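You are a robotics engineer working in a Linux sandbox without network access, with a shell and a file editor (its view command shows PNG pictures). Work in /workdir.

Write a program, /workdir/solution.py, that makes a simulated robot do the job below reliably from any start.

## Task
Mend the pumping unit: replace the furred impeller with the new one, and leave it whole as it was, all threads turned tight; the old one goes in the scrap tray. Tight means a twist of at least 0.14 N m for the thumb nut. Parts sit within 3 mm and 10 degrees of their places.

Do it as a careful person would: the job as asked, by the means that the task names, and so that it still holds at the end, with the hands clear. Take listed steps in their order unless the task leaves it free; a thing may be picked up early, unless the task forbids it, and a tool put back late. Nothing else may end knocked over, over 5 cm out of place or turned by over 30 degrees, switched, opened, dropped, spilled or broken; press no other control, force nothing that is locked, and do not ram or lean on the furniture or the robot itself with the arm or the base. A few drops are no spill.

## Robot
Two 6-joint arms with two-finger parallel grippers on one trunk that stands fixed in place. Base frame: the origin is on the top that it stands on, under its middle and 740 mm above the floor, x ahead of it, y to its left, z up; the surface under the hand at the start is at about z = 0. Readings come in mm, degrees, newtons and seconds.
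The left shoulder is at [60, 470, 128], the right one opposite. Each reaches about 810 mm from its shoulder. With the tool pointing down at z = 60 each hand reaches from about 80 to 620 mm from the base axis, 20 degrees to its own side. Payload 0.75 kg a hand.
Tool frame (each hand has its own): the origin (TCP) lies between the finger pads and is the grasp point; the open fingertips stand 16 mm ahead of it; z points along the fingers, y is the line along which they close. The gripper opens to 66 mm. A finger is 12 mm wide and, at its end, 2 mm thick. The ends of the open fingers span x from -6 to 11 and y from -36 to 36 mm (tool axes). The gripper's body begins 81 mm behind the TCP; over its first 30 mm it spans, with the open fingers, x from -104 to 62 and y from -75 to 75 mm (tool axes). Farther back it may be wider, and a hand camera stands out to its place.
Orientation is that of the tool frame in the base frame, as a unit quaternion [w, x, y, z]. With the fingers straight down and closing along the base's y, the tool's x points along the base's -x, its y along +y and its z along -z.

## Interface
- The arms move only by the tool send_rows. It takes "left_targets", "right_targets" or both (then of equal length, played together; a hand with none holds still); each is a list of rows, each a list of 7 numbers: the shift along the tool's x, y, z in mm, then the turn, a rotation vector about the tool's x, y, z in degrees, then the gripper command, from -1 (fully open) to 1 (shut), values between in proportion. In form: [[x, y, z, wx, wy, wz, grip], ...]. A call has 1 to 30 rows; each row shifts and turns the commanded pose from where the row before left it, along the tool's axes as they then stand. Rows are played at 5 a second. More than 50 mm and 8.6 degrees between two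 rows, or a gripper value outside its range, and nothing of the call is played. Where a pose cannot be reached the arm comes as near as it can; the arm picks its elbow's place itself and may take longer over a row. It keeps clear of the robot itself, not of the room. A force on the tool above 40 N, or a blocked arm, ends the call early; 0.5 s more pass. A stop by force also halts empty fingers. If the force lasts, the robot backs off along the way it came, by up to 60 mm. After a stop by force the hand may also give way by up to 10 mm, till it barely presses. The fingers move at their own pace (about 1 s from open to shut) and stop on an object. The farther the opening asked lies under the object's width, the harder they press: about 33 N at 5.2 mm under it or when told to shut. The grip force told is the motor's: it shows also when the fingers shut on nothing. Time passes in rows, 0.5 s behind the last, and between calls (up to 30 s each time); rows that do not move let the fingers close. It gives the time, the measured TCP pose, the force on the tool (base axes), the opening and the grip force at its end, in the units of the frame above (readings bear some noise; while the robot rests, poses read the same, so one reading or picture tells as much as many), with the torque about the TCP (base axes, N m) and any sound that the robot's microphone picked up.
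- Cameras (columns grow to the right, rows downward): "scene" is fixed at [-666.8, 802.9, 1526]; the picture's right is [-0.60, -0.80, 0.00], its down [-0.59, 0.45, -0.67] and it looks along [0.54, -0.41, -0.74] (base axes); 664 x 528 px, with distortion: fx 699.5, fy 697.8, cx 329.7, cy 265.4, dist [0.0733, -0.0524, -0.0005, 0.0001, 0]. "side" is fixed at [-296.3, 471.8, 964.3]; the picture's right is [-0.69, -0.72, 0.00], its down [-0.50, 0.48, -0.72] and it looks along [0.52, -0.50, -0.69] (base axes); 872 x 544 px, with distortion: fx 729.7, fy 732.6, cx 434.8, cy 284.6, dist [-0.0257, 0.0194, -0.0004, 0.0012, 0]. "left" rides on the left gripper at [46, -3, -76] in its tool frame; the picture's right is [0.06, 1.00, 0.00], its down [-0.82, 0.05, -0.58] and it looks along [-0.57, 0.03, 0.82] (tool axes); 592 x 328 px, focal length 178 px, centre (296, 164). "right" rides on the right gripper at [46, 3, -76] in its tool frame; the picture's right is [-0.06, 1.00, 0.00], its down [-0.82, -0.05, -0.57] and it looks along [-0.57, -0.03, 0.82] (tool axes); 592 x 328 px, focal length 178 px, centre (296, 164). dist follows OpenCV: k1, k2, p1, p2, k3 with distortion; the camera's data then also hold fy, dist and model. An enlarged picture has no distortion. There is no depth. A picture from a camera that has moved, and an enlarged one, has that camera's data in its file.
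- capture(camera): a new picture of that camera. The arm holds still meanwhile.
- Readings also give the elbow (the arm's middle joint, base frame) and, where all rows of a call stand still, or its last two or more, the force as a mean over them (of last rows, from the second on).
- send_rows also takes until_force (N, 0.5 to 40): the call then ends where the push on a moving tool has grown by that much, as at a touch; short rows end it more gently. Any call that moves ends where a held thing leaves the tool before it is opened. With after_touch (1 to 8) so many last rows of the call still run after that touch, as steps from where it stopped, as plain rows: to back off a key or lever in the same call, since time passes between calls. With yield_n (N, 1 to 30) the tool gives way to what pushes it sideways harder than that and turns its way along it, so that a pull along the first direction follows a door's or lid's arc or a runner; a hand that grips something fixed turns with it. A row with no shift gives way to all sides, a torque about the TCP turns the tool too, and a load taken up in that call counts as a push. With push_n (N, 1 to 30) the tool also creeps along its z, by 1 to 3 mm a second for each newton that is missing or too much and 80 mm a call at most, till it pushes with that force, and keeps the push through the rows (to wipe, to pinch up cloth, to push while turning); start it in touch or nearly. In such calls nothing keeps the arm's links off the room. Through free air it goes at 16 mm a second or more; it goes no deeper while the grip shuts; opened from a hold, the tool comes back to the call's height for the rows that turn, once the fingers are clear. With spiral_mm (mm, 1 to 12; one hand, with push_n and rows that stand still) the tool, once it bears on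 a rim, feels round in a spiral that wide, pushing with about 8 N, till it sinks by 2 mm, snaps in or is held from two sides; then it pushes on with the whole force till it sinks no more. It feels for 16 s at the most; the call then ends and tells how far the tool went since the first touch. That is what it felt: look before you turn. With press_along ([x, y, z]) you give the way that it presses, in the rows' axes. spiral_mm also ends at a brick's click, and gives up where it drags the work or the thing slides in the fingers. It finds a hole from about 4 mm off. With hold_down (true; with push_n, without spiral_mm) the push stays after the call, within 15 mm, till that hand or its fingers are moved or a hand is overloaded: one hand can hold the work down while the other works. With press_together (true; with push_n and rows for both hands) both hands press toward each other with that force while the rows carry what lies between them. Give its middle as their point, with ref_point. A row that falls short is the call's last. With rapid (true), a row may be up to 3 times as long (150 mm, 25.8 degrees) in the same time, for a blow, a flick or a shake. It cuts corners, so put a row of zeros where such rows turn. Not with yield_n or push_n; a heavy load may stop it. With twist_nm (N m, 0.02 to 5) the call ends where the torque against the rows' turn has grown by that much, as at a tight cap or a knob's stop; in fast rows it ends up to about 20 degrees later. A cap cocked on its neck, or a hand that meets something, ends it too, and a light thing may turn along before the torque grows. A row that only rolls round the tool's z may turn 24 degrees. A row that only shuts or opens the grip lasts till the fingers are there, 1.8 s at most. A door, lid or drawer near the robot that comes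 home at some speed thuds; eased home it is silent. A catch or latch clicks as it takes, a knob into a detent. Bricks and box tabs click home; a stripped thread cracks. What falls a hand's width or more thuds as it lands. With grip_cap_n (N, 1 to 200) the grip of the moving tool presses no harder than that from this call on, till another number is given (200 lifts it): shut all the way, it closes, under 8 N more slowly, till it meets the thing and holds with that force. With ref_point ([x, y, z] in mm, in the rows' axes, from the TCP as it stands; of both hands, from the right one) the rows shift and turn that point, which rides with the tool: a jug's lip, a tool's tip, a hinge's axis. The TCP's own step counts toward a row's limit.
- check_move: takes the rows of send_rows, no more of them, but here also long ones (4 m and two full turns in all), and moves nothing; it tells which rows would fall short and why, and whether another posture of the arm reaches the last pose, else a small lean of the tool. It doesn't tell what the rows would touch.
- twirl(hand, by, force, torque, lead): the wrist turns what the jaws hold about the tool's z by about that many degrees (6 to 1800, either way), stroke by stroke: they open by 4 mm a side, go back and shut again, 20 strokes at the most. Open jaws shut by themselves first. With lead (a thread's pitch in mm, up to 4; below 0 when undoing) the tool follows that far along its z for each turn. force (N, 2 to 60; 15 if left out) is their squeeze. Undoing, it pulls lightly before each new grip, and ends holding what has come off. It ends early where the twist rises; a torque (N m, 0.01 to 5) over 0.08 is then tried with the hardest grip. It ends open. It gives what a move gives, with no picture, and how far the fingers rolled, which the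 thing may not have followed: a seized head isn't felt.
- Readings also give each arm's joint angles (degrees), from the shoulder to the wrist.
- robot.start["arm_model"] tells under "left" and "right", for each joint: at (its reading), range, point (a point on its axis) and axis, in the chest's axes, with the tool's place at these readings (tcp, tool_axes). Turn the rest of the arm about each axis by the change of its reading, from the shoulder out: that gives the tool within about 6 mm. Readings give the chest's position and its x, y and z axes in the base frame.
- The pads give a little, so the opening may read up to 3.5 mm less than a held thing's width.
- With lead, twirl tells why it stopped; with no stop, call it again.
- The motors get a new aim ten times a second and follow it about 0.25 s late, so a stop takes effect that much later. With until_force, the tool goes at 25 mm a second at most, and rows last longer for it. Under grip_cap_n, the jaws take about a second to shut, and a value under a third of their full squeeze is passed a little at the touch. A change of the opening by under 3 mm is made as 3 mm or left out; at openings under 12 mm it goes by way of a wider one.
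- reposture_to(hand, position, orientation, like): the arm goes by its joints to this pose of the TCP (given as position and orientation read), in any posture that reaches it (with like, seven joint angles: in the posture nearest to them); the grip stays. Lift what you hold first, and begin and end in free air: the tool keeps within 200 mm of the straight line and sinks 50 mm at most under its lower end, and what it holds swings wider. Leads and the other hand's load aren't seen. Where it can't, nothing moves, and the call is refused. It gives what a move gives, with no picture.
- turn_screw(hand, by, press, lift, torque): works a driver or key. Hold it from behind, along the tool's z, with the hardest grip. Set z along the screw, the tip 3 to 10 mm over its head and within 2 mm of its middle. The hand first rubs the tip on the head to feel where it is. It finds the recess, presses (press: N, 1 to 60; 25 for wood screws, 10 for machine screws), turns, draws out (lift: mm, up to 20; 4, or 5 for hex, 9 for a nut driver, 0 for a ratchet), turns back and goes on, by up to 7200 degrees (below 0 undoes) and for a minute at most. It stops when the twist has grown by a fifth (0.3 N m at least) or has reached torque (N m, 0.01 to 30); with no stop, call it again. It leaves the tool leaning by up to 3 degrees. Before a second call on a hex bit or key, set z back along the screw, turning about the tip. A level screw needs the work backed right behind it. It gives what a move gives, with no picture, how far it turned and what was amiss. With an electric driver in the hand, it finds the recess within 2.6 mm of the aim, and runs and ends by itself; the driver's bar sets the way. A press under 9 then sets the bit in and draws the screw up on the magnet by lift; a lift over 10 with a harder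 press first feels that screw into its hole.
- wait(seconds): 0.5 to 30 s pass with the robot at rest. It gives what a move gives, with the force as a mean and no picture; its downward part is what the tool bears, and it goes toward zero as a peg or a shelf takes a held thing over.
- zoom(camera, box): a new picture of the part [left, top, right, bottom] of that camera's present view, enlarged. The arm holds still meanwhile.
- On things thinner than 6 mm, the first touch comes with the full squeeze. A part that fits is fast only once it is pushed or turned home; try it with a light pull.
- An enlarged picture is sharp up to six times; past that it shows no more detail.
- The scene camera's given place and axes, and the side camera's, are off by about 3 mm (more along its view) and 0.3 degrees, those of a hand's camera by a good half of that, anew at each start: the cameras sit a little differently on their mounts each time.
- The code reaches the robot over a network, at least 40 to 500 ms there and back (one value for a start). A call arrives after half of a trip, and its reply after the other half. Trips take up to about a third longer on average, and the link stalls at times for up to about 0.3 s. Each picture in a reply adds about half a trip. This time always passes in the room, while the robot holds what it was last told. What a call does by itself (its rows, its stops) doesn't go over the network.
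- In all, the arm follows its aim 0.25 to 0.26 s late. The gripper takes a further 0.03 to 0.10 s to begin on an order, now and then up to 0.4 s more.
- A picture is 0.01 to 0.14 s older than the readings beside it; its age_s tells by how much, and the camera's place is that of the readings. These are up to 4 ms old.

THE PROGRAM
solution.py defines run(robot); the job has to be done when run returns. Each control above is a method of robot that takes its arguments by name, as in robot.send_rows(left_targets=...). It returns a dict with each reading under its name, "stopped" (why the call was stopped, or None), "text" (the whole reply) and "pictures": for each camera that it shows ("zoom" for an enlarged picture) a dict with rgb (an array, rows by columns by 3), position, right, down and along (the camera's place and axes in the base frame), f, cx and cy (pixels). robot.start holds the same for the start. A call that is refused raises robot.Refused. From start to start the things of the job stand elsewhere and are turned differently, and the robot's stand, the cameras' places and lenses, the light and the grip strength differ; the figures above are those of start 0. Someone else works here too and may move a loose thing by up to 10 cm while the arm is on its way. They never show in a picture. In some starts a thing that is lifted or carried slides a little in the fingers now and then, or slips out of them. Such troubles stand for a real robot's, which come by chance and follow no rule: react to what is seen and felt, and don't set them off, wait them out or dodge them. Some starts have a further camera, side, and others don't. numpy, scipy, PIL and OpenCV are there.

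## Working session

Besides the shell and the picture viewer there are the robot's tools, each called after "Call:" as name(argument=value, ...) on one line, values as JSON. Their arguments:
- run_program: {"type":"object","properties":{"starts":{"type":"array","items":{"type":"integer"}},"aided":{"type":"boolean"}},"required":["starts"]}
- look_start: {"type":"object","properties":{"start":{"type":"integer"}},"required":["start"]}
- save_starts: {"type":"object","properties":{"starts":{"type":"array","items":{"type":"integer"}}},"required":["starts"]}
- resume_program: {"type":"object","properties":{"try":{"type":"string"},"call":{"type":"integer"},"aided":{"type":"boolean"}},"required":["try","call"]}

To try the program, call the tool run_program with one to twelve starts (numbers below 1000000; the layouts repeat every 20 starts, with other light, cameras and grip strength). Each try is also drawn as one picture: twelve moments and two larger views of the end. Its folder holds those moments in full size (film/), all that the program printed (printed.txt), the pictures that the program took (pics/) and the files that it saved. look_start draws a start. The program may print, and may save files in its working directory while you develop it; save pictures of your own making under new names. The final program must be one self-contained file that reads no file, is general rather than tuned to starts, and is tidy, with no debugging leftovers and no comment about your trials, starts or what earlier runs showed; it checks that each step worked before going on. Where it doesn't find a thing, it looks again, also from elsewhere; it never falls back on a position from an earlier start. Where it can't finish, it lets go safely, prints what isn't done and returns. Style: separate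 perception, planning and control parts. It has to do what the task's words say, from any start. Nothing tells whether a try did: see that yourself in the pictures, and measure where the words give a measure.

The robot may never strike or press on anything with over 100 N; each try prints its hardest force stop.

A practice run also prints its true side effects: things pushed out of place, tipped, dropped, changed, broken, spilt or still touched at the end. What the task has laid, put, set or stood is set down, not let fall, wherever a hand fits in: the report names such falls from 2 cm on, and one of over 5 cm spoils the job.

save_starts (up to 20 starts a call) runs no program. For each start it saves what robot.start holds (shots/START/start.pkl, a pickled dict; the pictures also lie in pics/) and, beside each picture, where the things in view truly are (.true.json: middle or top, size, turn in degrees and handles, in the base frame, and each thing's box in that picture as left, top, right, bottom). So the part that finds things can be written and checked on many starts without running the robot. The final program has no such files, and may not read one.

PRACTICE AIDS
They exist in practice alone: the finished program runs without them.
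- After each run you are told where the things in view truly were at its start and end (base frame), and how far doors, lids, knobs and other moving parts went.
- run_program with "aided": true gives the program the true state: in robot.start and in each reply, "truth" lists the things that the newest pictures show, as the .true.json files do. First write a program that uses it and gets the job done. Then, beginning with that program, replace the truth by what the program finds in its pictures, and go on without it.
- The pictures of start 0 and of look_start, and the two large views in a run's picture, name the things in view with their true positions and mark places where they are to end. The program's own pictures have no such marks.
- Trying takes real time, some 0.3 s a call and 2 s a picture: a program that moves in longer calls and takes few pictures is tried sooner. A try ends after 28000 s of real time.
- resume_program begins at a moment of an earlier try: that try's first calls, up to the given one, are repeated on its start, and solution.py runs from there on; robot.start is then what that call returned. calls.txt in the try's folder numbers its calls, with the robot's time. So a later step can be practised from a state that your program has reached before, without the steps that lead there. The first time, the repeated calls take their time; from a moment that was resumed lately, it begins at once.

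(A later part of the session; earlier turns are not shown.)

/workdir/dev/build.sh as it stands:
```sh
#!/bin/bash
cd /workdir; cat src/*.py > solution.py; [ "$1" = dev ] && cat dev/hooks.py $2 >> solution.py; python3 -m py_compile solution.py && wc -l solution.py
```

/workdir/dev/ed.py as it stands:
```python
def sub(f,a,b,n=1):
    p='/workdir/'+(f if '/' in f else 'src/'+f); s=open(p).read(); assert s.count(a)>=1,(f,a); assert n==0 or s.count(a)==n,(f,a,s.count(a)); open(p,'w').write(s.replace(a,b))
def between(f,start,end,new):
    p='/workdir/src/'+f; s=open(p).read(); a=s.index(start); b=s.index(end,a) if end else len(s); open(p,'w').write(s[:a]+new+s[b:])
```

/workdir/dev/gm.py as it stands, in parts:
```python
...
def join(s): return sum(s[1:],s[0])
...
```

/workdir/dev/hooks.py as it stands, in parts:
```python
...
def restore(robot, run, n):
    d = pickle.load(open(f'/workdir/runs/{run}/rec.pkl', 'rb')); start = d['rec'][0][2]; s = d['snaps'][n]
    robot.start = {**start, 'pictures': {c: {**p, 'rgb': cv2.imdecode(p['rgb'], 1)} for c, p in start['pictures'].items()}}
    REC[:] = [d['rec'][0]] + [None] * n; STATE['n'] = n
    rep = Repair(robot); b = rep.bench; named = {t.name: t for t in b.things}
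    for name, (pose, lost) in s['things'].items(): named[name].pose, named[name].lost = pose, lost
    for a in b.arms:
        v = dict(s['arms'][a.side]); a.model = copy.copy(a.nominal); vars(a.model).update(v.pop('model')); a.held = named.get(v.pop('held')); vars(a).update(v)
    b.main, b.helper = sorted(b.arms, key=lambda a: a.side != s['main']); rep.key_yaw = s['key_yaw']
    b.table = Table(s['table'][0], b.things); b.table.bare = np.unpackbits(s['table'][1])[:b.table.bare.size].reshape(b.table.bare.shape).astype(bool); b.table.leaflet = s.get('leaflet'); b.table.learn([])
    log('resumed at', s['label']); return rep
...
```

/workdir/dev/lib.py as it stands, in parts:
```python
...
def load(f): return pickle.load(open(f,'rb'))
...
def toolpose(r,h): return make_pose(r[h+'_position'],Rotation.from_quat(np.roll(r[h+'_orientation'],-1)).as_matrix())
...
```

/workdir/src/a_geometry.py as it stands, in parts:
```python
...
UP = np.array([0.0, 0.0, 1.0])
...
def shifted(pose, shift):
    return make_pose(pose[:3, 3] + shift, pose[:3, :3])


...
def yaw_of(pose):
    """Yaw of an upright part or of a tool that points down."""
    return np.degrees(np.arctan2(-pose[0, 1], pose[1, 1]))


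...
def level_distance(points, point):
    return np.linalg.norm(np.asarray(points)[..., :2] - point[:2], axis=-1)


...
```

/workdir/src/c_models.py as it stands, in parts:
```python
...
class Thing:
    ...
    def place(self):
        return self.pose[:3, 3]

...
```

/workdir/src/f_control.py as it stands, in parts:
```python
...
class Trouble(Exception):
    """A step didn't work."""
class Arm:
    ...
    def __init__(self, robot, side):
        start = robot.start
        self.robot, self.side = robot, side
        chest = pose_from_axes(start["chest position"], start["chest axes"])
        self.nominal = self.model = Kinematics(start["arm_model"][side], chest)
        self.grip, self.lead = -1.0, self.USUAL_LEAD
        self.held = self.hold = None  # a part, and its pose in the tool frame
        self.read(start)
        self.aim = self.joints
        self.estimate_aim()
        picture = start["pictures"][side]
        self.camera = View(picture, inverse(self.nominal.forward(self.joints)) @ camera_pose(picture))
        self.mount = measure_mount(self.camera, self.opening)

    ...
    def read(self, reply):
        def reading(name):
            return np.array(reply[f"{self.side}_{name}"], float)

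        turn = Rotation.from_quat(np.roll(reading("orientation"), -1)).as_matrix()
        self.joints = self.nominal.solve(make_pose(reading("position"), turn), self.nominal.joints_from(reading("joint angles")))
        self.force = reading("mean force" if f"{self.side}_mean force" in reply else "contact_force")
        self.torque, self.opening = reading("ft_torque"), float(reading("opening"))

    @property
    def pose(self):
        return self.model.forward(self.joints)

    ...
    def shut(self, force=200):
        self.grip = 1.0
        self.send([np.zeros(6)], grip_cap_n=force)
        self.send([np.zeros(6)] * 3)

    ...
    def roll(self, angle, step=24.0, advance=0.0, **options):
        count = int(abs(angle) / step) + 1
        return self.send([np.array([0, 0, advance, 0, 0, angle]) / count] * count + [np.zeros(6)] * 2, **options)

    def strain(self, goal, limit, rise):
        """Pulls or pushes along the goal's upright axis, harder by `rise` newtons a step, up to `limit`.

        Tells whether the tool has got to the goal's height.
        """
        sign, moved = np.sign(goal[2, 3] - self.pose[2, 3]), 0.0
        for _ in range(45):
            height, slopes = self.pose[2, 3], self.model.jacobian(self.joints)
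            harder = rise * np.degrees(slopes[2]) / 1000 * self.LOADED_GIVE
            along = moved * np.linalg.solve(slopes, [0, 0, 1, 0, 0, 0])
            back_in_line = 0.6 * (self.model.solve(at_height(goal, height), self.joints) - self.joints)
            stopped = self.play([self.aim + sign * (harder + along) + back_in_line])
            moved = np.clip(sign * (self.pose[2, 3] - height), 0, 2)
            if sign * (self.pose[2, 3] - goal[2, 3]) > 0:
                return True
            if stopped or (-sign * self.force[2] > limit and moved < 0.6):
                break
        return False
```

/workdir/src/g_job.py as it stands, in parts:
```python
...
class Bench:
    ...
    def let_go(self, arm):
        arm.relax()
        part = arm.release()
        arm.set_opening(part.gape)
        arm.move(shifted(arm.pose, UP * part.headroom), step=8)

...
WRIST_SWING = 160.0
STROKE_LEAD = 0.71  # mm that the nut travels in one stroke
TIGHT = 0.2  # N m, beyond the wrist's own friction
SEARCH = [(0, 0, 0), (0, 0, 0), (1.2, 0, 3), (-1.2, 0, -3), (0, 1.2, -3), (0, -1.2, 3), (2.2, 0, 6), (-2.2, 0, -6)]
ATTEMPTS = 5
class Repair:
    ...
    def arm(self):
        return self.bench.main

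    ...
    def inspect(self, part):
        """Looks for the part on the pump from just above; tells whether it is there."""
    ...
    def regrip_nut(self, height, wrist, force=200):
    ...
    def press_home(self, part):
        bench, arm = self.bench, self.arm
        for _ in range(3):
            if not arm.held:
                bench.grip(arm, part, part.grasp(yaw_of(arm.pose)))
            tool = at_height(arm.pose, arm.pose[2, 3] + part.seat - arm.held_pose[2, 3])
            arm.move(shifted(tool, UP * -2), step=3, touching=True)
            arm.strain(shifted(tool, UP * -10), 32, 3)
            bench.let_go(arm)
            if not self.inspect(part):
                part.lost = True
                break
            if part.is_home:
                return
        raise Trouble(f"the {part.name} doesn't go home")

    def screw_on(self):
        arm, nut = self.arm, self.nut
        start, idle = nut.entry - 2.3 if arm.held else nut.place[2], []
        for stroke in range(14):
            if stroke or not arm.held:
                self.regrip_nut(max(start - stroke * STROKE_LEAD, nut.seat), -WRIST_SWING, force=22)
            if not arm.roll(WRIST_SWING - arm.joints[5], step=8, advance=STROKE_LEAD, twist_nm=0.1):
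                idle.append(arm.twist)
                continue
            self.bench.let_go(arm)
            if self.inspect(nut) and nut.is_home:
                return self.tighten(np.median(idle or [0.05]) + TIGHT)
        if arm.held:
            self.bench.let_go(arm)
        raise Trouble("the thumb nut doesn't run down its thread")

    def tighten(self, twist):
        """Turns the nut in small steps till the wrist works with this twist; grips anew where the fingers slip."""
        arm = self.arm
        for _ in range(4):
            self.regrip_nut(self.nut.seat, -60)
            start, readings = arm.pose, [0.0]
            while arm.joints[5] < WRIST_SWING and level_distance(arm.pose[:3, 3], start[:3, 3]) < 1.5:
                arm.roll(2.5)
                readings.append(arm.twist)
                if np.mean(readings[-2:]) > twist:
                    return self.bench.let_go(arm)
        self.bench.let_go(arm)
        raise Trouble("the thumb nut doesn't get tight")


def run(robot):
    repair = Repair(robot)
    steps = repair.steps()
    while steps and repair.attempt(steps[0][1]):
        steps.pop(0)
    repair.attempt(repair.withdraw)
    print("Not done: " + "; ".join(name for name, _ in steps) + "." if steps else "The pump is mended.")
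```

```bash
cd /workdir; dev/L 036_start9 268 440 "\* pump top\|look_for\|hover\|regrip" | cut -c1-135 | head -130
```

```text
 268 543.8 resumed at remove thumb nut
 268 543.8 refit thumb nut
 268 543.8 remove thumb nut
 268 543.8 fetch thumb nut
 268 543.8 find thumb nut
 269 546.2 move l err [-0. 0.5 -2.3 -0.2 -0.2 0. ] at <294.8 98.6 228.7 y-44.4 t0.6> F[-2.3 3.2 -4.4] tw -0.02 o 30.0 q6 -14 
 270 549.6 move l err [-1.6 0.1 4.6 -1. -0.4 0. ] at <298.3 379.7 309.6 y-20.1 t1.0> F[ 6. -2.6 3.5] tw 0.00 o 30.0 q6 -0 
 272 549.6 * measure_on_table thumb nut <300.0 384.0 0.0 y150.0 t0.0> -> <298.2 383.0 -0.8 y150.0 t0.3> 0.69/61 TRUE [308.0, 381.0] z0.
 272 549.6 pick_up left thumb nut
 274 556.7 move l err [ 0.3 0.9 2.6 -0.2 -0. 0. ] at <298.7 383.5 53.6 y-60.0 t0.2> F[0.5 0.1 3.8] tw -0.01 o 33.9 q6 40 
 275 556.7 * measure_part thumb nut <298.2 383.0 -0.0 y150.0 t0.0> -> <299.4 381.1 -0.0 y150.0 t0.1> 0.78/73 TRUE [308.0, 381.0] z0.0 y
 275 556.7 grip left thumb nut <299.7 380.7 19.5 y-60.0 t0.0>
 276 560.2 move l err [ 0.3 0.3 -1.3 0.2 0. -0.1] at <300.0 380.9 19.2 y-60.1 t0.2> F[1.2 0.2 4. ] tw 0.03 o 33.9 q6 39 
 276 560.2 settle l err [ 0.3 0.3 -0.3 0.2 0. -0.1] at <300.0 380.9 19.2 y-60.1 t0.2> F[1.2 0.2 4. ] tw 0.03 o 33.9 q6 39 
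 278 562.9 shut l 200 at <299.5 381.1 18.5 y-60.2 t0.3> F[-1.7 1.6 4.8] tw 0.07 o 20.7 q6 39 
 279 565.3 move l err [ 0. -0.4 -0.1 0.1 -0.1 0. ] at <299.5 380.7 48.4 y-60.2 t0.3> F[ 0.1 -0.3 -6.5] tw -0.02 o 20.7 q6 39 
 279 565.3 enter thumb nut
 280 568.2 move l err [-0.3 -0.1 -0.3 -0. -0.1 -0.2] at <299.3 380.6 233.2 y-60.4 t0.3> F[ 0.9 -0.3 -4.8] tw 0.03 o 20.7 q6 39 
 281 574.7 move l err [-2.4 -1.8 -1.1 0.7 -0.2 -0.3] at <291.2 98.5 232.4 y102.6 t0.5> F[-5.1 8.9 -5.6] tw -0.02 o 20.7 q6 -161 
 282 576.7 move l err [ 0.7 0.1 -3.6 0.5 0.1 0. ] at <294.3 100.4 197.9 y102.9 t0.2> F[ 5.1 -8.6 1.8] tw 0.02 o 20.7 q6 -161 
 283 576.7 * measure_held thumb nut <294.2 100.5 179.4 y-46.8 t0.5> -> <293.9 100.9 178.8 y-46.8 t0.8> 0.90/64 TRUE [301.0, 100.0] z179
 285 579.9 move l err [ 0.5 0.5 -1.2 0.2 0.1 0.1] at <294.3 100.5 197.0 y102.9 t0.4> F[ 6.8 -9.5 2.8] tw 0.01 o 20.7 q6 -161 
 286 581.5 settle l err [-0. -0.5 -0.6 -0.1 0. -0.1] at <293.8 99.5 195.1 y102.8 t0.7> F[ 2.1 -3.2 0.5] tw -0.01 o 20.7 q6 -161 
 287 584.3 move l err [ 0.1 0.2 2.8 -0.2 -0.1 -0.1] at <294.0 100.2 187.0 y102.8 t0.9> F[ 4.3 -4.8 10.2] tw -0.03 o 20.7 q6 -161 
 287 584.3 screw_on
 289 594.7 roll l 320.53 at <294.0 100.2 186.0 y142.5 t0.9> F[ 3. -2.6 4.5] tw 0.05 o 19.9 q6 160 False
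 292 601.5 roll l -319.61 at <293.0 99.4 186.5 y101.9 t1.0> F[ 0.1 -0.4 -1. ] tw -0.01 o 33.9 q6 -160 False
 292 601.5 grip left thumb nut <293.5 100.7 187.5 y101.9 t0.0> 22
 293 603.1 settle l err [-0.6 -1. -0.7 -0.8 -0.4 -0. ] at <292.9 99.7 186.8 y101.9 t0.9> F[-1.1 2. -3.3] tw -0.00 o 33.9 q6 -160 
 295 606.7 shut l 22 at <293.9 100.1 186.9 y102.0 t1.0> F[ 0.5 0.3 -0.1] tw -0.02 o 20.7 q6 -160 
 297 617.2 roll l 319.96 at <294.2 100.0 186.9 y142.5 t0.8> F[ 0.8 -0.4 -0.4] tw 0.05 o 20.3 q6 160 False
 300 624.0 roll l -319.72 at <293.3 100.0 188.0 y101.9 t0.7> F[-3. 5. -3.7] tw -0.03 o 33.1 q6 -160 False
 300 624.0 grip left thumb nut <293.5 100.7 186.8 y101.9 t0.0> 22
 300 624.0 settle l err [-0.2 -0.7 1.2 -0.7 -0.2 -0. ] at <293.3 100.0 188.0 y101.9 t0.7> F[-3. 5. -3.7] tw -0.03 o 33.1 q6 -160 
 302 627.4 shut l 22 at <293.8 100.1 188.2 y102.2 t0.8> F[-0.2 1.6 0.1] tw 0.00 o 20.7 q6 -160 
 304 638.1 roll l 320.10 at <294.1 100.3 187.7 y142.3 t0.7> F[ 1.3 -1.7 -0.6] tw 0.02 o 20.3 q6 160 False
 307 645.3 roll l -320.07 at <293.5 100.4 187.9 y102.0 t0.8> F[ 2.9 -3.9 1.4] tw 0.00 o 33.1 q6 -160 False
 307 645.3 grip left thumb nut <293.5 100.7 186.1 y102.0 t0.0> 22
 307 645.3 settle l err [-0. -0.3 1.8 -0.8 -0. 0. ] at <293.5 100.4 187.9 y102.0 t0.8> F[ 2.9 -3.9 1.4] tw 0.00 o 33.1 q6 -160 
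 309 648.9 shut l 22 at <293.8 100.6 188.0 y102.3 t0.7> F[ 0.2 -0.2 -0.1] tw 0.02 o 20.7 q6 -160 
 311 659.1 roll l 320.07 at <293.8 100.4 187.5 y142.6 t0.8> F[-0.6 2.2 -0.1] tw 0.02 o 20.3 q6 160 False
 314 666.0 roll l -319.60 at <293.6 100.7 188.1 y102.1 t0.8> F[-1.1 1.9 -2.4] tw -0.02 o 33.1 q6 -160 False
 314 666.0 grip left thumb nut <293.5 100.7 185.4 y102.1 t0.0> 22
 315 668.0 move l err [-0.4 -0.3 -0.5 0.2 -0.2 0.1] at <293.1 100.4 184.8 y102.2 t0.2> F[-4.6 7.7 -3.1] tw -0.00 o 33.1 q6 -160 
 315 668.0 settle l err [-0.4 -0.3 -0.5 0.2 -0.2 0.1] at <293.1 100.4 184.8 y102.2 t0.2> F[-4.6 7.7 -3.1] tw -0.00 o 33.1 q6 -160 
 317 671.0 shut l 22 at <293.6 100.4 184.7 y102.2 t0.2> F[-0.2 2. 2.9] tw -0.03 o 20.7 q6 -160 
 319 681.7 roll l 320.21 at <293.5 100.2 183.8 y142.3 t0.2> F[-2.6 4.1 0.3] tw 0.02 o 20.7 q6 160 False
 322 688.5 roll l -319.65 at <293.1 100.1 184.1 y101.7 t0.2> F[ 1. -0.5 -0.9] tw -0.03 o 33.5 q6 -160 False
 322 688.5 grip left thumb nut <293.5 100.7 184.6 y101.7 t0.0> 22
 322 688.5 settle l err [-0.4 -0.6 -0.5 0.2 -0.1 0. ] at <293.1 100.1 184.1 y101.7 t0.2> F[ 1. -0.5 -0.9] tw -0.03 o 33.5 q6 -160 
 324 692.1 shut l 22 at <293.8 100.7 184.4 y101.8 t0.3> F[ 2.1 -1.8 -0. ] tw -0.03 o 21.1 q6 -160 
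 326 704.7 roll l 319.79 at <293.7 100.5 183.8 y142.4 t0.2> F[ 0.1 -0.3 0.1] tw 0.04 o 20.7 q6 160 False
 329 711.8 roll l -319.09 at <293.3 100.1 184.0 y101.5 t0.1> F[-0.9 0.5 -2.6] tw -0.01 o 33.9 q6 -160 False
 329 711.8 grip left thumb nut <293.5 100.7 183.9 y101.5 t0.0> 22
 329 711.8 settle l err [-0.2 -0.6 0.1 0.1 -0.1 0. ] at <293.3 100.1 184.0 y101.5 t0.1> F[-0.9 0.5 -2.6] tw -0.01 o 33.9 q6 -160 
 331 714.9 shut l 22 at <293.6 101.0 184.0 y101.6 t0.2> F[ 1.5 -0.6 -0.2] tw 0.00 o 21.1 q6 -160 
 333 725.2 !! stopped in row 9 (left hand): the torque grew by the amount asked; the commanded pose is now the measured one
 334 726.5 roll l 319.59 at <293.4 99.8 183.8 y-122.0 t0.3> F[ 1.7 -1.4 2.7] tw -0.14 o 20.3 q6 64 True
 337 731.8 move l err [ 0.1 0. -4.5 0.3 0. 0.8] at <293.2 100.2 211.0 y-120.4 t0.1> F[-0.9 1.9 -4.6] tw -0.01 o 33.1 q6 62 
 337 731.8 inspect thumb nut
 339 731.8 * measure_on_pump thumb nut <293.6 100.2 163.0 y136.5 t0.0> -> <293.5 100.1 162.2 y136.5 t0.3> 0.67/63 TRUE [300.0, 100.0] z
 339 731.8 tighten 0.23
 340 735.3 roll l -122.34 at <292.7 99.6 215.5 y1.5 t0.2> F[-0.9 0.9 -1.5] tw -0.05 o 33.1 q6 -60 False
 340 735.3 grip left thumb nut <294.1 100.2 182.5 y1.5 t0.0> 200
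 341 738.1 move l err [-0.9 -0.7 2.2 -0.2 -0.2 0.1] at <293.2 99.5 185.7 y1.6 t0.3> F[-1.2 1.1 1.1] tw 0.03 o 33.1 q6 -60 
 342 740.1 move l err [ 0.1 -0.2 1.4 -0.1 -0.2 0.1] at <294.2 100.0 183.9 y1.6 t0.2> F[-0.1 -1.1 3.7] tw -0.01 o 33.1 q6 -59 
 342 740.1 settle l err [ 0.1 -0.2 1.4 -0.1 -0.2 0.1] at <294.2 100.0 183.9 y1.6 t0.2> F[-0.1 -1.1 3.7] tw -0.01 o 33.1 q6 -59 
 344 743.0 shut l 200 at <294.6 100.2 183.2 y1.6 t0.4> F[ 0.8 -2.6 7.2] tw 0.06 o 20.7 q6 -59 
 345 744.4 roll l 2.50 at <294.6 100.1 183.2 y-0.2 t0.4> F[ 1. -3.3 5.9] tw 0.19 o 20.7 q6 -57 False
 346 745.8 roll l 2.50 at <294.8 100.1 183.2 y-2.8 t0.5> F[-1.3 0.1 2.2] tw 0.19 o 20.7 q6 -55 False
 347 747.2 roll l 2.50 at <294.9 100.0 183.1 y-5.3 t0.6> F[ 0.5 -3.4 5.9] tw 0.12 o 20.7 q6 -52 False
 348 748.6 roll l 2.50 at <294.9 100.0 183.1 y-8.1 t0.4> F[-2.2 1.3 2. ] tw 0.10 o 20.3 q6 -49 False
 349 750.0 roll l 2.50 at <294.8 99.9 183.0 y-10.5 t0.4> F[ 0.9 -2.8 5.6] tw 0.07 o 20.3 q6 -47 False
 350 751.5 roll l 2.50 at <294.6 99.9 182.9 y-12.7 t0.4> F[-0.3 -0.8 6.3] tw 0.17 o 20.3 q6 -45 False
 351 753.0 roll l 2.50 at <294.4 99.9 182.9 y-15.0 t0.4> F[-0.7 -1. 7.3] tw 0.23 o 20.3 q6 -43 False
 352 754.4 roll l 2.50 at <294.2 99.9 182.9 y-17.3 t0.5> F[-1.9 0.9 4. ] tw 0.25 o 19.9 q6 -40 False
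 355 759.6 move l err [ 0.6 0. -5.4 0. 0.2 0. ] at <294.8 100.0 209.0 y-17.4 t0.9> F[-0.1 -0.1 -4.8] tw 0.00 o 33.9 q6 -40 
 355 759.6 refit inlet cover
 355 759.6 remove inlet cover
 355 759.6 fetch inlet cover
 355 759.6 find inlet cover
 356 761.6 move l err [ 0.1 0. 3.9 -0.4 -0.2 0. ] at <295.0 100.0 234.9 y-17.4 t1.1> F[-5.3 8.2 -5.2] tw -0.00 o 33.9 q6 -40 
 357 765.1 move l err [-0.8 0.5 -0. 0.1 -0.4 0.1] at <149.8 138.6 305.0 y-73.8 t0.4> F[ 2.5 -8.2 3.6] tw 0.04 o 33.9 q6 -1 
 359 765.1 * measure_on_table inlet cover <153.0 137.0 0.0 y-15.1 t0.0> -> <151.8 141.2 -0.1 y-15.1 t0.5> 0.79/95 TRUE [158.0, 139.0] z
 359 765.1 pick_up left inlet cover
 361 770.9 move l err [-1.1 -1.2 3. -0. -0.3 -0.3] at <151.7 136.4 65.5 y-75.4 t0.3> F[-0.2 -1.2 3.4] tw 0.05 o 53.8 q6 0 
 362 770.9 * measure_part inlet cover <151.8 141.2 -0.0 y-15.1 t0.0> -> <150.6 139.2 0.6 y-15.1 t0.4> 0.88/106 TRUE [158.0, 139.0] z0.0
 362 770.9 grip left inlet cover <151.6 135.5 28.6 y-75.1 t0.0>
 363 774.3 move l err [ 1.8 0.4 -2.1 0.2 -0. 0.1] at <153.4 135.9 27.5 y-75.0 t0.2> F[ 0.7 -0.9 3.5] tw 0.00 o 53.8 q6 1 
 365 777.5 settle l err [ 0.4 -0.6 -0.6 0. -0. -0.2] at <152.1 134.9 28.0 y-75.3 t0.0> F[ 0.2 0.8 -3.3] tw 0.01 o 53.8 q6 1 
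 367 780.3 shut l 25 at <151.5 135.4 28.5 y-75.1 t0.4> F[-0.1 1.7 -0.2] tw 0.03 o 41.0 q6 0 
 368 782.7 move l err [ 0.3 -0.4 -0.2 -0. 0.2 -0.1] at <151.8 135.0 58.3 y-75.3 t0.4> F[-0.2 -0.1 -5.8] tw -0.00 o 41.0 q6 1 
 368 782.7 enter inlet cover
 369 785.6 move l err [ 0.6 1.8 0.4 -0.2 -0.1 0.2] at <152.4 136.8 243.3 y-75.1 t0.1> F[ 1.1 -0.3 -4.9] tw -0.04 o 41.0 q6 1 
 370 788.2 move l err [-0.5 -0.3 -1.6 0.1 0.3 -0.2] at <295.0 96.5 241.4 y-60.2 t0.6> F[-5.6 8.6 -6. ] tw 0.01 o 41.0 q6 2 
 371 790.2 move l err [-0.2 -0.6 -3.5 0.6 0.5 -0.2] at <295.3 96.3 195.4 y-60.2 t1.1> F[ 6.3 -10.2 2.7] tw 0.00 o 41.0 q6 2 
 372 790.2 * measure_held inlet cover <293.2 99.9 167.5 y-0.2 t0.8> -> <293.4 99.6 167.8 y-0.2 t1.4> 0.91/84 TRUE [300.0, 99.0] z167.0 
 374 793.4 move l err [ 0.7 -0.3 -1.5 -0. -0.1 0.1] at <295.7 97.1 193.1 y-59.9 t0.4> F[ 6. -10. 3.1] tw 0.07 o 41.0 q6 2 
 375 795.0 settle l err [ 0.3 0.3 -0.1 0.2 0.1 0. ] at <295.3 97.7 192.0 y-60.0 t0.2> F[ 3.6 -6. 2.9] tw 0.03 o 41.0 q6 2 
 376 798.1 move l err [ 0.3 -0.5 5.1 -0.2 -0.2 0.1] at <295.3 97.0 183.2 y-59.9 t0.6> F[ 3.8 -6.3 10.7] tw 0.01 o 41.0 q6 2 
 376 798.1 press_home inlet cover
 377 800.2 move l err [ 0.1 -0.1 3.5 -0.2 -0.1 -0. ] at <295.4 96.9 183.2 y-59.9 t0.8> F[ 2. -4.9 11.6] tw -0.04 o 41.0 q6 2 
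 381 807.5 !! heard: snap
 386 816.2 !! stopped in row 3 (left hand): the force on the tool passed its limit at 40 N (the readings are from after the stop); the 
 387 817.5 strain l err [-0.5 0.4 8.5 0.2 0. -0.1] at <294.8 97.4 180.1 y-60.0 t0.5> F[ 1.7 -1.6 3.3] tw 0.00 o 41.0 q6 2 False
 390 823.1 move l err [-0.1 -1.4 -1.4 -0.2 0.1 0. ] at <295.7 97.0 213.6 y-59.9 t0.6> F[-1.8 3.9 -4.7] tw 0.00 o 53.8 q6 2 
 390 823.1 inspect inlet cover
 392 823.1 * measure_on_pump inlet cover <293.6 100.2 154.0 y0.1 t0.0> -> <293.4 100.3 154.3 y0.1 t0.7> 0.90/108 TRUE [300.0, 100.0] z1
 392 823.1 refit strainer
 392 823.1 remove strainer
 392 823.1 fetch strainer
 392 823.1 find strainer
 393 826.2 move l err [-1. 0.8 -0.7 0. -0. 0. ] at <294.5 97.9 230.3 y-59.8 t0.6> F[-4.3 7.7 -5.1] tw -0.01 o 53.8 q6 2 
 394 829.1 move l err [-0.3 1.7 3.9 -0.5 -0.2 -0.3] at <240.8 276.3 308.9 y-46.5 t0.6> F[ 4.5 -4.9 3.7] tw -0.01 o 53.8 q6 -0 
 396 829.1 * measure_on_table strainer <236.5 275.5 0.0 y15.2 t0.0> -> <239.3 278.3 3.7 y15.2 t0.5> 0.91/67 TRUE [248.0, 276.0] z0.0 y-
 396 829.1 pick_up left strainer
 398 834.4 move l err [-2.2 -1.3 -0.5 -0.2 0.1 -0.1] at <239.7 274.3 106.2 y-44.9 t0.3> F[0.8 0. 3.7] tw 0.01 o 46.0 q6 -2 
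 399 834.4 * measure_part strainer <239.3 278.3 0.0 y15.2 t0.0> -> <239.1 276.2 0.3 y15.2 t0.6> 0.96/66 TRUE [248.0, 276.0] z0.0 y-75.0
 399 834.4 grip left strainer <241.8 273.6 73.8 y-44.8 t0.0>
 400 837.8 move l err [ 0.7 -0. 1.4 -0.1 0.2 0.4] at <242.4 273.5 76.3 y-44.4 t0.2> F[-0.1 -1.1 4.1] tw 0.04 o 46.0 q6 -2 
 401 839.9 move l err [ 0.4 0.8 -0.5 0.1 -0.2 0.2] at <242.1 274.4 73.4 y-44.7 t0.3> F[ 1.2 -0.5 4. ] tw 0.04 o 46.0 q6 -3 
 401 839.9 settle l err [ 0.4 0.8 -0.5 0.1 -0.2 0.2] at <242.1 274.4 73.4 y-44.7 t0.3> F[ 1.2 -0.5 4. ] tw 0.04 o 46.0 q6 -3 
 403 842.8 shut l 25 at <242.0 274.5 73.2 y-44.7 t0.1> F[-0.6 1.1 6.2] tw -0.05 o 32.4 q6 -2 
 404 845.3 move l err [ 0.8 0.3 -0.7 0. -0.3 0. ] at <242.8 274.7 102.5 y-44.6 t0.4> F[ 0.4 -0.6 -5.5] tw 0.06 o 32.4 q6 -2 
 404 845.3 enter strainer
 405 848.1 move l err [ 1. 1. 0.1 -0. -0.1 -0.2] at <243.8 275.7 287.9 y-44.8 t0.5> F[-3.8 3.7 -6. ] tw 0.02 o 32.4 q6 -2 
 406 851.0 move l err [-0. -1.9 -0.2 0.2 -0.1 0.1] at <295.2 95.4 287.6 y-59.7 t0.3> F[-5.6 9.6 -7.5] tw 0.01 o 32.4 q6 2 
 407 853.0 move l err [-1.7 -0.5 -2.6 0.5 0.5 -0.2] at <293.5 96.8 257.3 y-60.0 t0.6> F[ 7. -11.4 5.3] tw 0.00 o 32.4 q6 2 
 408 853.0 * measure_held strainer <291.4 100.4 184.5 y-0.2 t0.7> -> <291.0 100.2 184.2 y-0.2 t1.5> 0.98/49 TRUE [299.0, 99.0] z183.0 y
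 410 856.1 move l err [-0.1 -0.6 -0.2 0. 0.3 -0.3] at <294.5 97.3 255.9 y-60.1 t0.6> F[ 7.4 -10.8 5.3] tw -0.04 o 32.4 q6 2 
```

View /workdir/runs/036_start9/film.png

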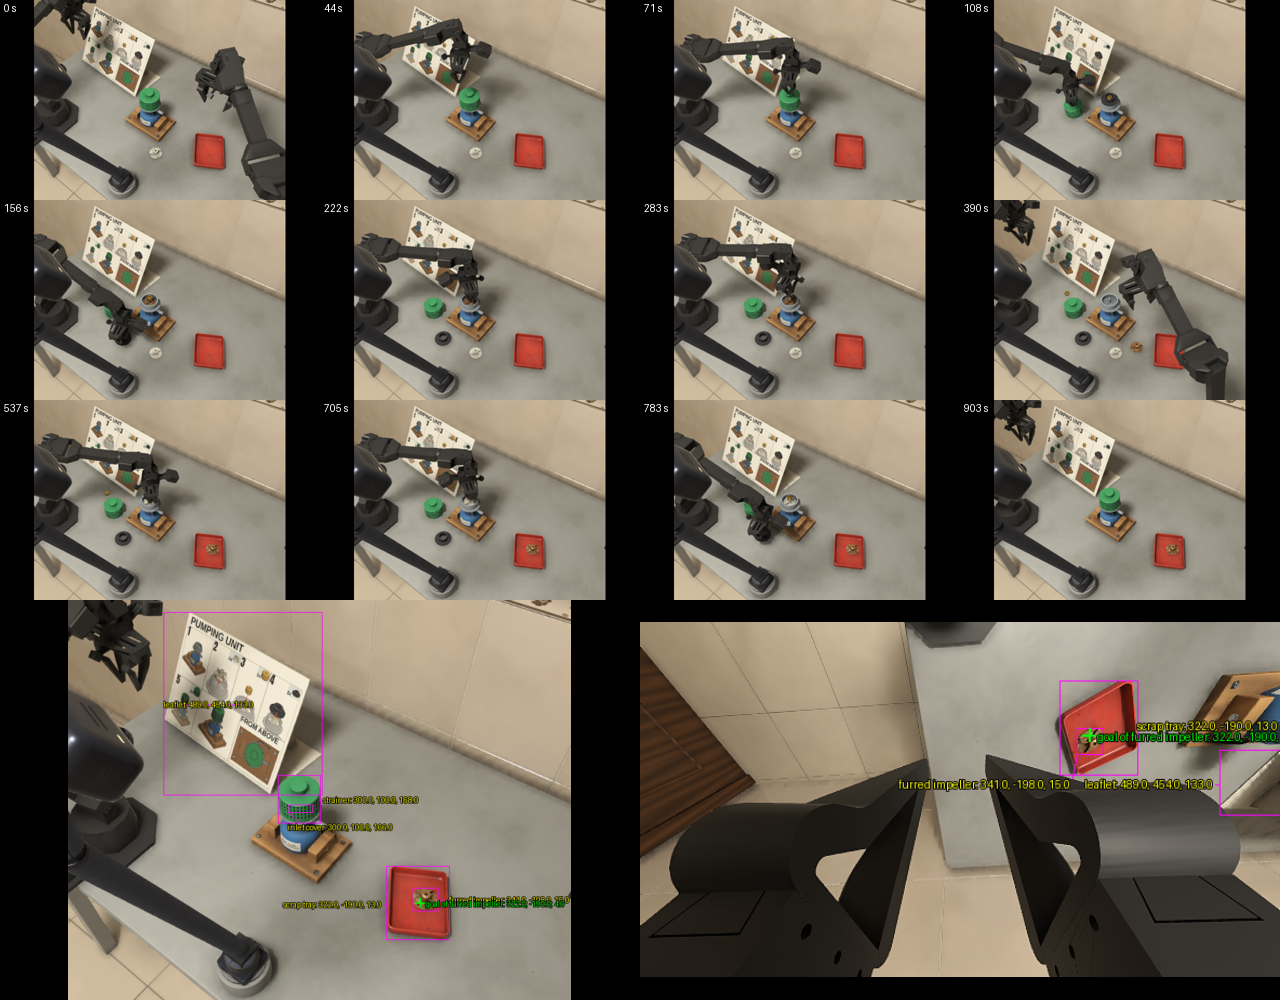

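```bash
cd /workdir; grep "measure_on_pump thumb" runs/036_start9/log.txt runs/035_start0/log.txt | cut -c1-220; python3 - <<'E'
import pickle
d=pickle.load(open('/workdir/runs/036_start9/rec.pkl','rb'))
print({k:v['label'] for k,v in d['snaps'].items()})
E
cat > dev/x4.py <<'E'
def _run(robot):
    rep = restore(robot, '036_start9', 339); arm = rep.arm
    def true_yaw():
        r = robot.zoom(camera=arm.side, box=[250, 120, 340, 200]); t = [t for t in r['truth'] if t['name'] == 'thumb nut']
        return t and (t[0]['yaw'], t[0]['centre'])
    def twists(n=5):
        out = [arm.twist]
        for _ in range(n - 1): arm.read(robot.wait(seconds=0.5)); out.append(arm.twist)
        return np.array(out)
    rep.regrip_nut(163, -60)
    for i in range(26):
        arm.roll(2.5 if i < 14 else 5); t = twists()
        print(i, 'yaw %.1f lead %.2f tw %.3f sd %.3f' % (yaw_of(arm.pose), arm.aim[5] - arm.joints[5], t.mean(), t.std()), true_yaw())
        if t.mean() > 0.8: break
E
sed -i "s#d = pickle.load(open(f'/workdir/runs/{run}/rec.pkl', 'rb')); start = d\['rec'\]\[0\]\[2\]#d = pickle.load(open(f'/workdir/runs/{run}/rec.pkl', 'rb')); start = d['rec'][0][2]#" dev/hooks.py; dev/build.sh dev dev/x4.py; wc -l runs/036_start9/calls.txt; sed -n '1,3p;338,341p' runs/036_start9/calls.txt | cut -c1-100
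```

```text
runs/036_start9/log.txt: 339  731.8     * measure_on_pump thumb nut <293.6 100.2 163.0 y136.5 t0.0> -> <293.5 100.1 162.2 y136.5 t0.3> 0.67/63 TRUE [300.0, 100.0] z163.0 y-14.0 t0
runs/035_start0/log.txt:  87  148.6     * measure_on_pump thumb nut <250.5 -6.9 163.0 y-0.4 t0.0> -> <250.6 -6.9 163.7 y-0.4 t0.7> 0.88/83 TRUE [250.0, 0.0] z163.0 y-90.0 t0
runs/035_start0/log.txt: 303  531.9     * measure_on_pump thumb nut <250.5 -6.9 163.0 y-118.5 t0.0> -> <250.3 -6.5 167.1 y-118.5 t0.2> 0.77/72 TRUE [250.0, 0.0] z168.0 y-175.0 t0
runs/035_start0/log.txt: 364  677.2     * measure_on_pump thumb nut <250.5 -6.9 163.0 y90.7 t0.0> -> <250.7 -7.0 162.9 y90.7 t0.5> 0.70/66 TRUE [250.0, 0.0] z163.0 y-179.0 t0
{268: 'remove thumb nut', 279: 'enter thumb nut', 287: 'screw_on', 339: 'tighten 0.23', 355: 'remove inlet cover', 368: 'enter inlet cover', 376: 'press_home inlet cover', 392: 'remove strainer', 404: 'enter strainer', 413: 'press_home strainer'}
1806 solution.py
433 runs/036_start9/calls.txt
1 2.2 s send_rows
2 5.7 s send_rows
3 7.8 s send_rows
338 732.1 s zoom
339 732.6 s zoom
340 735.3 s send_rows
341 738.1 s send_rows
```

Call:
resume_program(try="036_start9", call=339, aided=true)

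```text
start 9: the program ran to its end; ended at 929 s after 161 calls; force stops 0; side effects: cp nut is still touched; picture: runs/037_start9/film.png
truly, at the start (base frame, mm): new impeller middle [187.0, -16.0, 11.0], turned -19.0 degrees; inlet cover middle [300.0, 100.0, 166.0], turned -90.0 degrees; strainer middle [300.0, 100.0, 168.0], turned -90.0 degrees; scrap top [322.0, -190.0, 4.0], turned -61.0 degrees; leaflet middle [489.0, 454.0, 133.0], turned -95.0 degrees; scrap tray middle [322.0, -190.0, 13.0], turned -61.0 degrees
truly, at the end (base frame, mm): new impeller middle [300.0, 100.0, 153.0], turned -3.0 degrees; thumb nut middle [300.0, 100.0, 170.0], turned -37.0 degrees; inlet cover middle [158.0, 139.0, 12.0], turned -105.0 degrees; strainer middle [248.0, 276.0, 34.0], turned -75.0 degrees; furred impeller middle [341.0, -198.0, 15.0], turned 180.0 degrees; scrap top [322.0, -190.0, 4.0], turned -61.0 degrees; scrap tray middle [322.0, -190.0, 13.0], turned -61.0 degrees; leaflet middle [489.0, 454.0, 133.0], turned -95.0 degrees
0 yaw -0.4 lead 0.40 tw 0.132 sd 0.034 (-15.0, [300.0, 100.0, 170.0])
1 yaw -2.8 lead 0.46 tw 0.118 sd 0.026 (-15.0, [300.0, 100.0, 170.0])
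2 yaw -5.8 lead -0.04 tw 0.081 sd 0.028 (-15.0, [300.0, 100.0, 170.0])
3 yaw -8.2 lead 0.03 tw 0.078 sd 0.024 (-15.0, [300.0, 100.0, 170.0])
4 yaw -10.9 lead -0.19 tw -0.008 sd 0.029 (-15.0, [300.0, 100.0, 170.0])
5 yaw -13.2 lead 0.04 tw 0.073 sd 0.048 (-15.0, [300.0, 100.0, 170.0])
6 yaw -15.4 lead 0.35 tw 0.142 sd 0.033 (-16.0, [300.0, 100.0, 170.0])
7 yaw -18.0 lead 0.18 tw 0.169 sd 0.050 (-18.0, [300.0, 100.0, 170.0])
8 yaw -20.2 lead 0.55 tw 0.198 sd 0.057 (-19.0, [300.0, 100.0, 170.0])
9 yaw -22.9 lead 0.33 tw 0.212 sd 0.064 (-21.0, [300.0, 100.0, 170.0])
10 yaw -25.1 lead 0.56 tw 0.217 sd 0.076 (-23.0, [300.0, 100.0, 170.0])
11 yaw -27.6 lead 0.72 tw 0.228 sd 0.059 (-25.0, [300.0, 100.0, 170.0])
12 yaw -30.0 lead 0.77 tw 0.235 sd 0.069 (-27.0, [300.0, 100.0, 170.0])
13 yaw -32.5 lead 0.73 tw 0.277 sd 0.090 (-28.0, [300.0, 100.0, 170.0])
14 yaw -37.3 lead 1.07 tw 0.306 sd 0.072 (-31.0, [300.0, 100.0, 170.0])
15 yaw -42.6 lead 0.62 tw 0.281 sd 0.077 (-32.0, [300.0, 100.0, 170.0])
16 yaw -47.4 lead 0.92 tw 0.252 sd 0.062 (-33.0, [300.0, 100.0, 170.0])
17 yaw -52.8 lead 0.42 tw 0.181 sd 0.031 (-34.0, [300.0, 100.0, 170.0])
18 yaw -58.1 lead 0.12 tw 0.114 sd 0.036 (-34.0, [300.0, 100.0, 170.0])
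19 yaw -62.6 lead 0.59 tw 0.209 sd 0.047 (-35.0, [300.0, 100.0, 170.0])
20 yaw -68.1 lead 0.06 tw 0.084 sd 0.026 (-35.0, [300.0, 100.0, 170.0])
21 yaw -72.7 lead 0.49 tw 0.143 sd 0.038 (-35.0, [300.0, 100.0, 170.0])
22 yaw -77.8 lead 0.33 tw 0.225 sd 0.055 (-35.0, [300.0, 100.0, 170.0])
23 yaw -82.7 lead 0.52 tw 0.258 sd 0.069 (-36.0, [300.0, 100.0, 170.0])
24 yaw -87.6 lead 0.58 tw 0.222 sd 0.079 (-37.0, [300.0, 100.0, 170.0])
25 yaw -93.2 lead -0.10 tw 0.126 sd 0.013 (-37.0, [300.0, 100.0, 170.0])
calls 500 sim 928.5 real 287 cpu 3
```

```bash
cd /workdir; python3 - <<'E'
import sys; sys.path.insert(0,'dev')
from lib import *
d=load('runs/037_start9/rec.pkl'); row=[]
for i,x in enumerate(d['rec']):
    if x is None or i<340: continue
    n,k,r=x
    if n=='zoom': print(' '.join(row)); row=[]; continue
    T=toolpose(r,'left'); row.append('%.2f'%(-np.array(r['left_ft_torque'])@T[:3,2]))
    if n=='send_rows': row.append('(o%.1f f%.0f q%.1f)'%(r['left_opening'],r['left_finger_force'],r['left_joint angles'][6]))
E
grep -l twirl dev/*.py; grep -h "twirl" runs/*/printed.txt 2>/dev/null | head -5; grep -n "tighten" -A22 runs/035_start0/log.txt | grep roll | cut -c1-140; grep -i "thumb nut" runs/035_start0/log.txt | tail -2 | cut -c1-200
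```

```text
-0.04 (o33.1 f0 q59.7) -0.02 (o33.1 f0 q59.6) 0.01 (o33.1 f0 q59.6) 0.03 (o20.7 f32 q59.6) -0.02 (o20.7 f31 q59.6) 0.20 (o20.7 f31 q57.7) 0.12 0.11 0.11 0.13
0.16 (o20.7 f32 q55.2) 0.14 0.10 0.10 0.10
0.12 (o20.7 f32 q52.2) 0.11 0.06 0.08 0.05
0.09 (o20.7 f32 q49.8) 0.12 0.05 0.07 0.07
0.04 (o20.3 f32 q47.1) -0.00 -0.00 -0.05 -0.02
0.11 (o20.3 f32 q44.9) 0.14 0.07 0.03 0.01
0.20 (o19.9 f31 q42.6) 0.16 0.13 0.10 0.13
0.26 (o19.9 f32 q40.2) 0.19 0.16 0.12 0.13
0.30 (o19.9 f32 q38.1) 0.22 0.19 0.15 0.14
0.32 (o19.9 f32 q35.5) 0.21 0.23 0.12 0.19
0.35 (o19.9 f32 q33.2) 0.26 0.18 0.17 0.14
0.33 (o19.9 f32 q30.9) 0.25 0.19 0.20 0.16
0.34 (o20.3 f32 q28.5) 0.29 0.19 0.18 0.17
0.42 (o20.3 f32 q26.1) 0.33 0.26 0.22 0.16
0.43 (o20.3 f31 q21.4) 0.32 0.29 0.22 0.26
0.40 (o20.7 f32 q16.0) 0.34 0.26 0.22 0.19
0.37 (o20.7 f32 q11.1) 0.26 0.21 0.21 0.20
0.24 (o20.7 f32 q5.4) 0.19 0.16 0.16 0.16
0.18 (o20.3 f32 q0.0) 0.12 0.11 0.08 0.08
0.30 (o19.9 f32 q-4.5) 0.19 0.20 0.16 0.19
0.13 (o19.9 f32 q-10.2) 0.09 0.06 0.06 0.08
0.20 (o19.9 f32 q-14.8) 0.17 0.13 0.11 0.10
0.30 (o19.9 f32 q-19.5) 0.28 0.21 0.19 0.16
0.37 (o20.3 f32 q-24.1) 0.30 0.25 0.20 0.18
0.35 (o20.7 f32 q-29.3) 0.28 0.19 0.16 0.14
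0.15 (o20.3 f32 q-35.2) 0.12 0.11 0.12 0.12
dev/e9.py
495- 365  680.5      roll r -168.86 at <247.6 -4.2 210.4 y129.9 t0.7> F[ -5.7 -15.4  -6.6] tw -0.04 o 33.3 q6 -60 False
507- 372  690.9     roll r 2.50 at <251.3 -7.3 180.8 y129.6 t0.4> F[3.1 7.3 3.5] tw 0.25 o 20.7 q6 -60 False
509- 373  692.2     roll r 2.50 at <251.2 -7.3 180.8 y127.0 t0.5> F[1.8 3.5 1.4] tw 0.30 o 20.7 q6 -58 False
 364  677.2     * measure_on_pump thumb nut <250.5 -6.9 163.0 y90.7 t0.0> -> <250.7 -7.0 162.9 y90.7 t0.5> 0.70/66 TRUE [250.0, 0.0] z163.0 y-179.0 t0
 365  680.5      grip right thumb nut <250.5 -6.9 181.0 y129.9 t0.0> 200
```

```bash
cd /workdir; grep -h "heard\|stopped in" runs/035_start*/log.txt runs/036_start9/log.txt | cut -c1-90 | head -40; python3 - <<'E'
import sys; sys.path.insert(0,'dev')
from lib import *
d=load('runs/036_start9/rec.pkl'); r=d['rec'][381][2]; print([k for k in r if not k.startswith(('left','right'))], r.get('heard'))
E
dev/S 036_start9 left 376-387 413-428; dev/S 035_start9 left 245-262
```

```text
  40   67.0    !! heard: pop
  71  121.1    !! heard: pop
 250  447.9    !! stops so far: 1, the hardest at 44 N | stopped in row 3 (right hand): th
 297  525.8    !! stops so far: 1, the hardest at 44 N | stopped in row 13 (right hand): t
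 358  671.2    !! stops so far: 1, the hardest at 44 N | stopped in row 14 (right hand): t
 412  754.8    !! heard: snap | stops so far: 1, the hardest at 44 N
 452  820.3    !! heard: snap | stops so far: 1, the hardest at 44 N
 457  827.9    !! stops so far: 2, the hardest at 44 N | stopped in row 2 (right hand): th
  72  143.3    !! heard: pop
  93  185.5    !! heard: pop
  41   78.8    !! heard: pop
  62  116.0    !! heard: pop
 242  448.7    !! stops so far: 1, the hardest at 40 N | stopped in row 5 (left hand): the
 339  667.3    !! stops so far: 1, the hardest at 40 N | stopped in row 14 (left hand): th
  44   91.9    !! heard: pop
  67  137.2    !! heard: pop
 262  535.7    !! stops so far: 1, the hardest at 44 N | stopped in row 3 (left hand): the
 354  771.2    !! stops so far: 1, the hardest at 44 N | stopped in row 14 (left hand): th
 333  725.2    !! stopped in row 9 (left hand): the torque grew by the amount asked; the c
 381  807.5    !! heard: snap
 386  816.2    !! stopped in row 3 (left hand): the force on the tool passed its limit at 
 421  880.6    !! heard: snap
 425  887.3    !! stopped in row 2 (left hand): the force on the tool passed its limit at 
['stopped', 'text', 't', 'chest position', 'chest axes', 'heard', 'stops so far', 'truth', 'pictures'] snap
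376 182.8/11 182.8/12 182.8/6 182.7/12 182.6/12 181.6/15 181.4/23 181.1/22 180.0/24 179.5/32 179.7/40 179.7/3
413 210.7/3 208.9/7 208.9/2 209.0/-4 208.7/-0 208.5/7 207.4/8 207.3/15 206.4/18 206.3/28 206.1/32 205.5/31 205.6/3 205.6/3 205.6/3 206.2/5Traceback (most recent call last):
  File "/workdir/dev/S", line 6, in <module>
    a,b=map(int,a.split('-')); print(a,' '.join('%.1f/%.0f'%(r[s+'_position'][2],r.get(s+'_mean force',r[s+'_contact_force'])[2]) for _,_,r in d['rec'][a:b+1]))
                                       ~~~~~~~~^^^^^^^^^^^^^^^^^^^^^^^^^^^^^^^^^^^^^^^^^^^^^^^^^^^^^^^^^^^^^^^^^^^^^^^^^^^^^^^^^^^^^^^^^^^^^^^^^^^^^^^^^^^^^^^^
  File "/workdir/dev/S", line 6, in <genexpr>
    a,b=map(int,a.split('-')); print(a,' '.join('%.1f/%.0f'%(r[s+'_position'][2],r.get(s+'_mean force',r[s+'_contact_force'])[2]) for _,_,r in d['rec'][a:b+1]))
                                                             ~^^^^^^^^^^^^^^^
KeyError: 'left_position'
```

```bash
cd /workdir; sed -i "s/in d\['rec'\]\[a:b+1\]))/in d['rec'][a:b+1] if s+'_position' in r))/" dev/S; dev/S 035_start9 left 249-263;  dev/S 035_start5 left 228-243; dev/S 035_start0 right 236-251 405-420 445-458;  python3 - <<'E'
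import sys; sys.path.insert(0,'dev')
from lib import *
d=load('runs/035_start9/rec.pkl')
for i in range(251,264):
    n,k,r=d['rec'][i]
    if n=='send_rows': print(i,np.array(k['left_targets'])[0].round(2),r['left_position'],r['left_mean force'] if 'left_mean force' in r else r['left_contact_force'])
E
```

```text
249 207.1/3 206.6/3 183.4/16 175.9/17 175.1/14 172.6/15 172.6/21 172.5/19 172.0/25 171.8/28 169.5/32 169.0/32 165.9/33 163.9/38 163.9/4
228 208.8/3 208.2/1 208.3/-1 187.4/11 175.6/15 174.1/10 174.1/15 174.1/15 174.0/20 174.0/23 173.9/26 173.6/29 170.3/26 166.7/33 163.8/36 163.8/-2
236 184.3/11 182.2/9 181.8/17 181.7/4 181.1/7 178.0/11 172.9/20 169.8/24 169.8/29 169.6/31 169.3/20 168.9/23 167.9/29 162.3/26 161.4/47 161.4/-6
405 179.1/12 179.1/12 179.1/10 179.1/11 179.0/11 178.9/15 178.7/12 177.8/19 177.7/32 177.8/5 177.8/4 209.4/-7 226.9/-8 304.1/5
445 210.5/6 210.3/13 211.1/-6 210.3/1 210.2/3 210.0/15 209.9/17 208.8/25 208.6/22 208.4/17 207.9/17 201.8/35 201.7/-12 201.7/-11
251 [-0.13  0.03  2.21 -0.07  0.14  0.04  1.  ] [302.1, 96.3, 183.4] [3.21, -3.1, 16.2]
252 [-0.11 -0.02 -0.49  0.1  -0.41 -0.22  1.  ] [301.7, 96.3, 175.9] [1.39, 0.07, 16.71]
253 [ 0.59  0.34  3.64 -0.17  1.   -0.07  1.  ] [301.8, 96.3, 175.1] [-0.54, 1.65, 14.26]
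254 [ 0.63  0.31  4.42 -0.19  0.93 -0.07  1.  ] [301.9, 95.9, 172.6] [-2.28, 4.29, 14.6]
255 [ 0.83  0.45  5.59 -0.1   0.59 -0.07  1.  ] [301.9, 95.9, 172.6] [-1.36, 3.47, 21.05]
256 [ 0.76  0.43  3.59 -0.09  0.59  0.15  1.  ] [301.9, 95.9, 172.5] [-4.07, 6.31, 18.6]
257 [ 0.75  0.42  3.67 -0.03  0.57  0.14  1.  ] [302.1, 96.1, 172.0] [-0.57, 0.83, 25.22]
258 [ 0.77  0.27  4.07 -0.12  0.53  0.08  1.  ] [302.1, 96.1, 171.8] [0.44, -0.89, 27.94]
259 [ 0.75  0.27  3.77 -0.22  0.49 -0.01  1.  ] [301.9, 95.9, 169.5] [2.2, -3.24, 31.88]
260 [ 0.81  0.45  5.55 -0.19  0.55 -0.07  1.  ] [301.8, 96.2, 169.0] [2.13, -4.06, 31.77]
261 [ 0.6   0.35  4.05 -0.22  0.49 -0.13  1.  ] [301.6, 96.2, 165.9] [2.45, -4.57, 32.98]
262 [ 0.55  0.44  5.55 -0.21  0.33 -0.07  1.  ] [301.9, 96.1, 163.9] [3.37, -5.29, 38.25]
```

```bash
cd /workdir; python3 - <<'E'
import sys; sys.path.insert(0,'dev')
from ed import *
sub('f_control.py','''        self.held = self.hold = None  # a part, and its pose in the tool frame
''','''        self.held = self.hold = None  # a part, and its pose in the tool frame
        self.snapped = False  # since the fingers last shut
''')
sub('f_control.py','''float(reading("opening"))
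''','''float(reading("opening"))
        self.snapped |= "snap" in (reply.get("heard") or "")
''')
sub('f_control.py','''        self.grip = 1.0
''','''        self.grip, self.snapped = 1.0, False
''')
sub('f_control.py','''        Tells whether the tool has got to the goal's height.
''','''        Tells whether the tool has got to the goal's height, or the held part has snapped home.
''')
sub('f_control.py','''        for _ in range(45):
            height, slopes''','''        for _ in range(45):
            if self.snapped or sign * (self.pose[2, 3] - goal[2, 3]) > 0:
                return True
            height, slopes''')
sub('f_control.py','''            if sign * (self.pose[2, 3] - goal[2, 3]) > 0:
                return True
            if stopped or (-sign * self.force[2] > limit and moved < 0.6):
                break
        return False''','''            if stopped or (-sign * self.force[2] > limit and moved < 0.6):
                break
        return False''')
sub('g_job.py','arm.strain(shifted(tool, UP * -10), 32, 3)','arm.strain(shifted(tool, UP * (-4 if part.keyed else -10)), 32, 3)')
sub('g_job.py','''TIGHT = 0.2  # N m, beyond the wrist's own friction
''','''TIGHT, WELL_TIGHT = 0.19, 0.27  # N m, beyond the wrist's own friction
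''')
between('g_job.py','    def screw_on(self):','def run(robot):','''    def screw_on(self):
        arm, nut = self.arm, self.nut
        start, idle = nut.entry - 2.3 if arm.held else nut.place[2], []
        for stroke in range(14):
            if stroke or not arm.held:
                self.regrip_nut(max(start - stroke * STROKE_LEAD, nut.seat), -WRIST_SWING, force=22)
            if not arm.roll(WRIST_SWING - arm.joints[5], step=8, advance=STROKE_LEAD, twist_nm=0.1):
                idle.append(arm.twist)
                continue
            self.bench.let_go(arm)
            if self.inspect(nut) and nut.is_home and self.tighten(np.median(idle or [0.05])):
                return
        if arm.held:
            self.bench.let_go(arm)
        raise Trouble("the thumb nut doesn't get tight")

    def tighten(self, idle):
        """Turns the nut in small steps till it is well tight or the fingers slip; tells whether it is tight."""
        arm = self.arm
        self.regrip_nut(self.nut.seat, -60)
        start, last, most = arm.pose, 0.0, 0.0
        while most < WELL_TIGHT and arm.joints[5] < 40 and level_distance(arm.pose[:3, 3], start[:3, 3]) < 1.5:
            arm.roll(2.5)
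            twist = arm.twist - idle
            last, most = twist, max(most, (last + twist) / 2)
        self.bench.let_go(arm)
        return most > TIGHT


''')
E
dev/build.sh dev
```

```text
1792 solution.py
```

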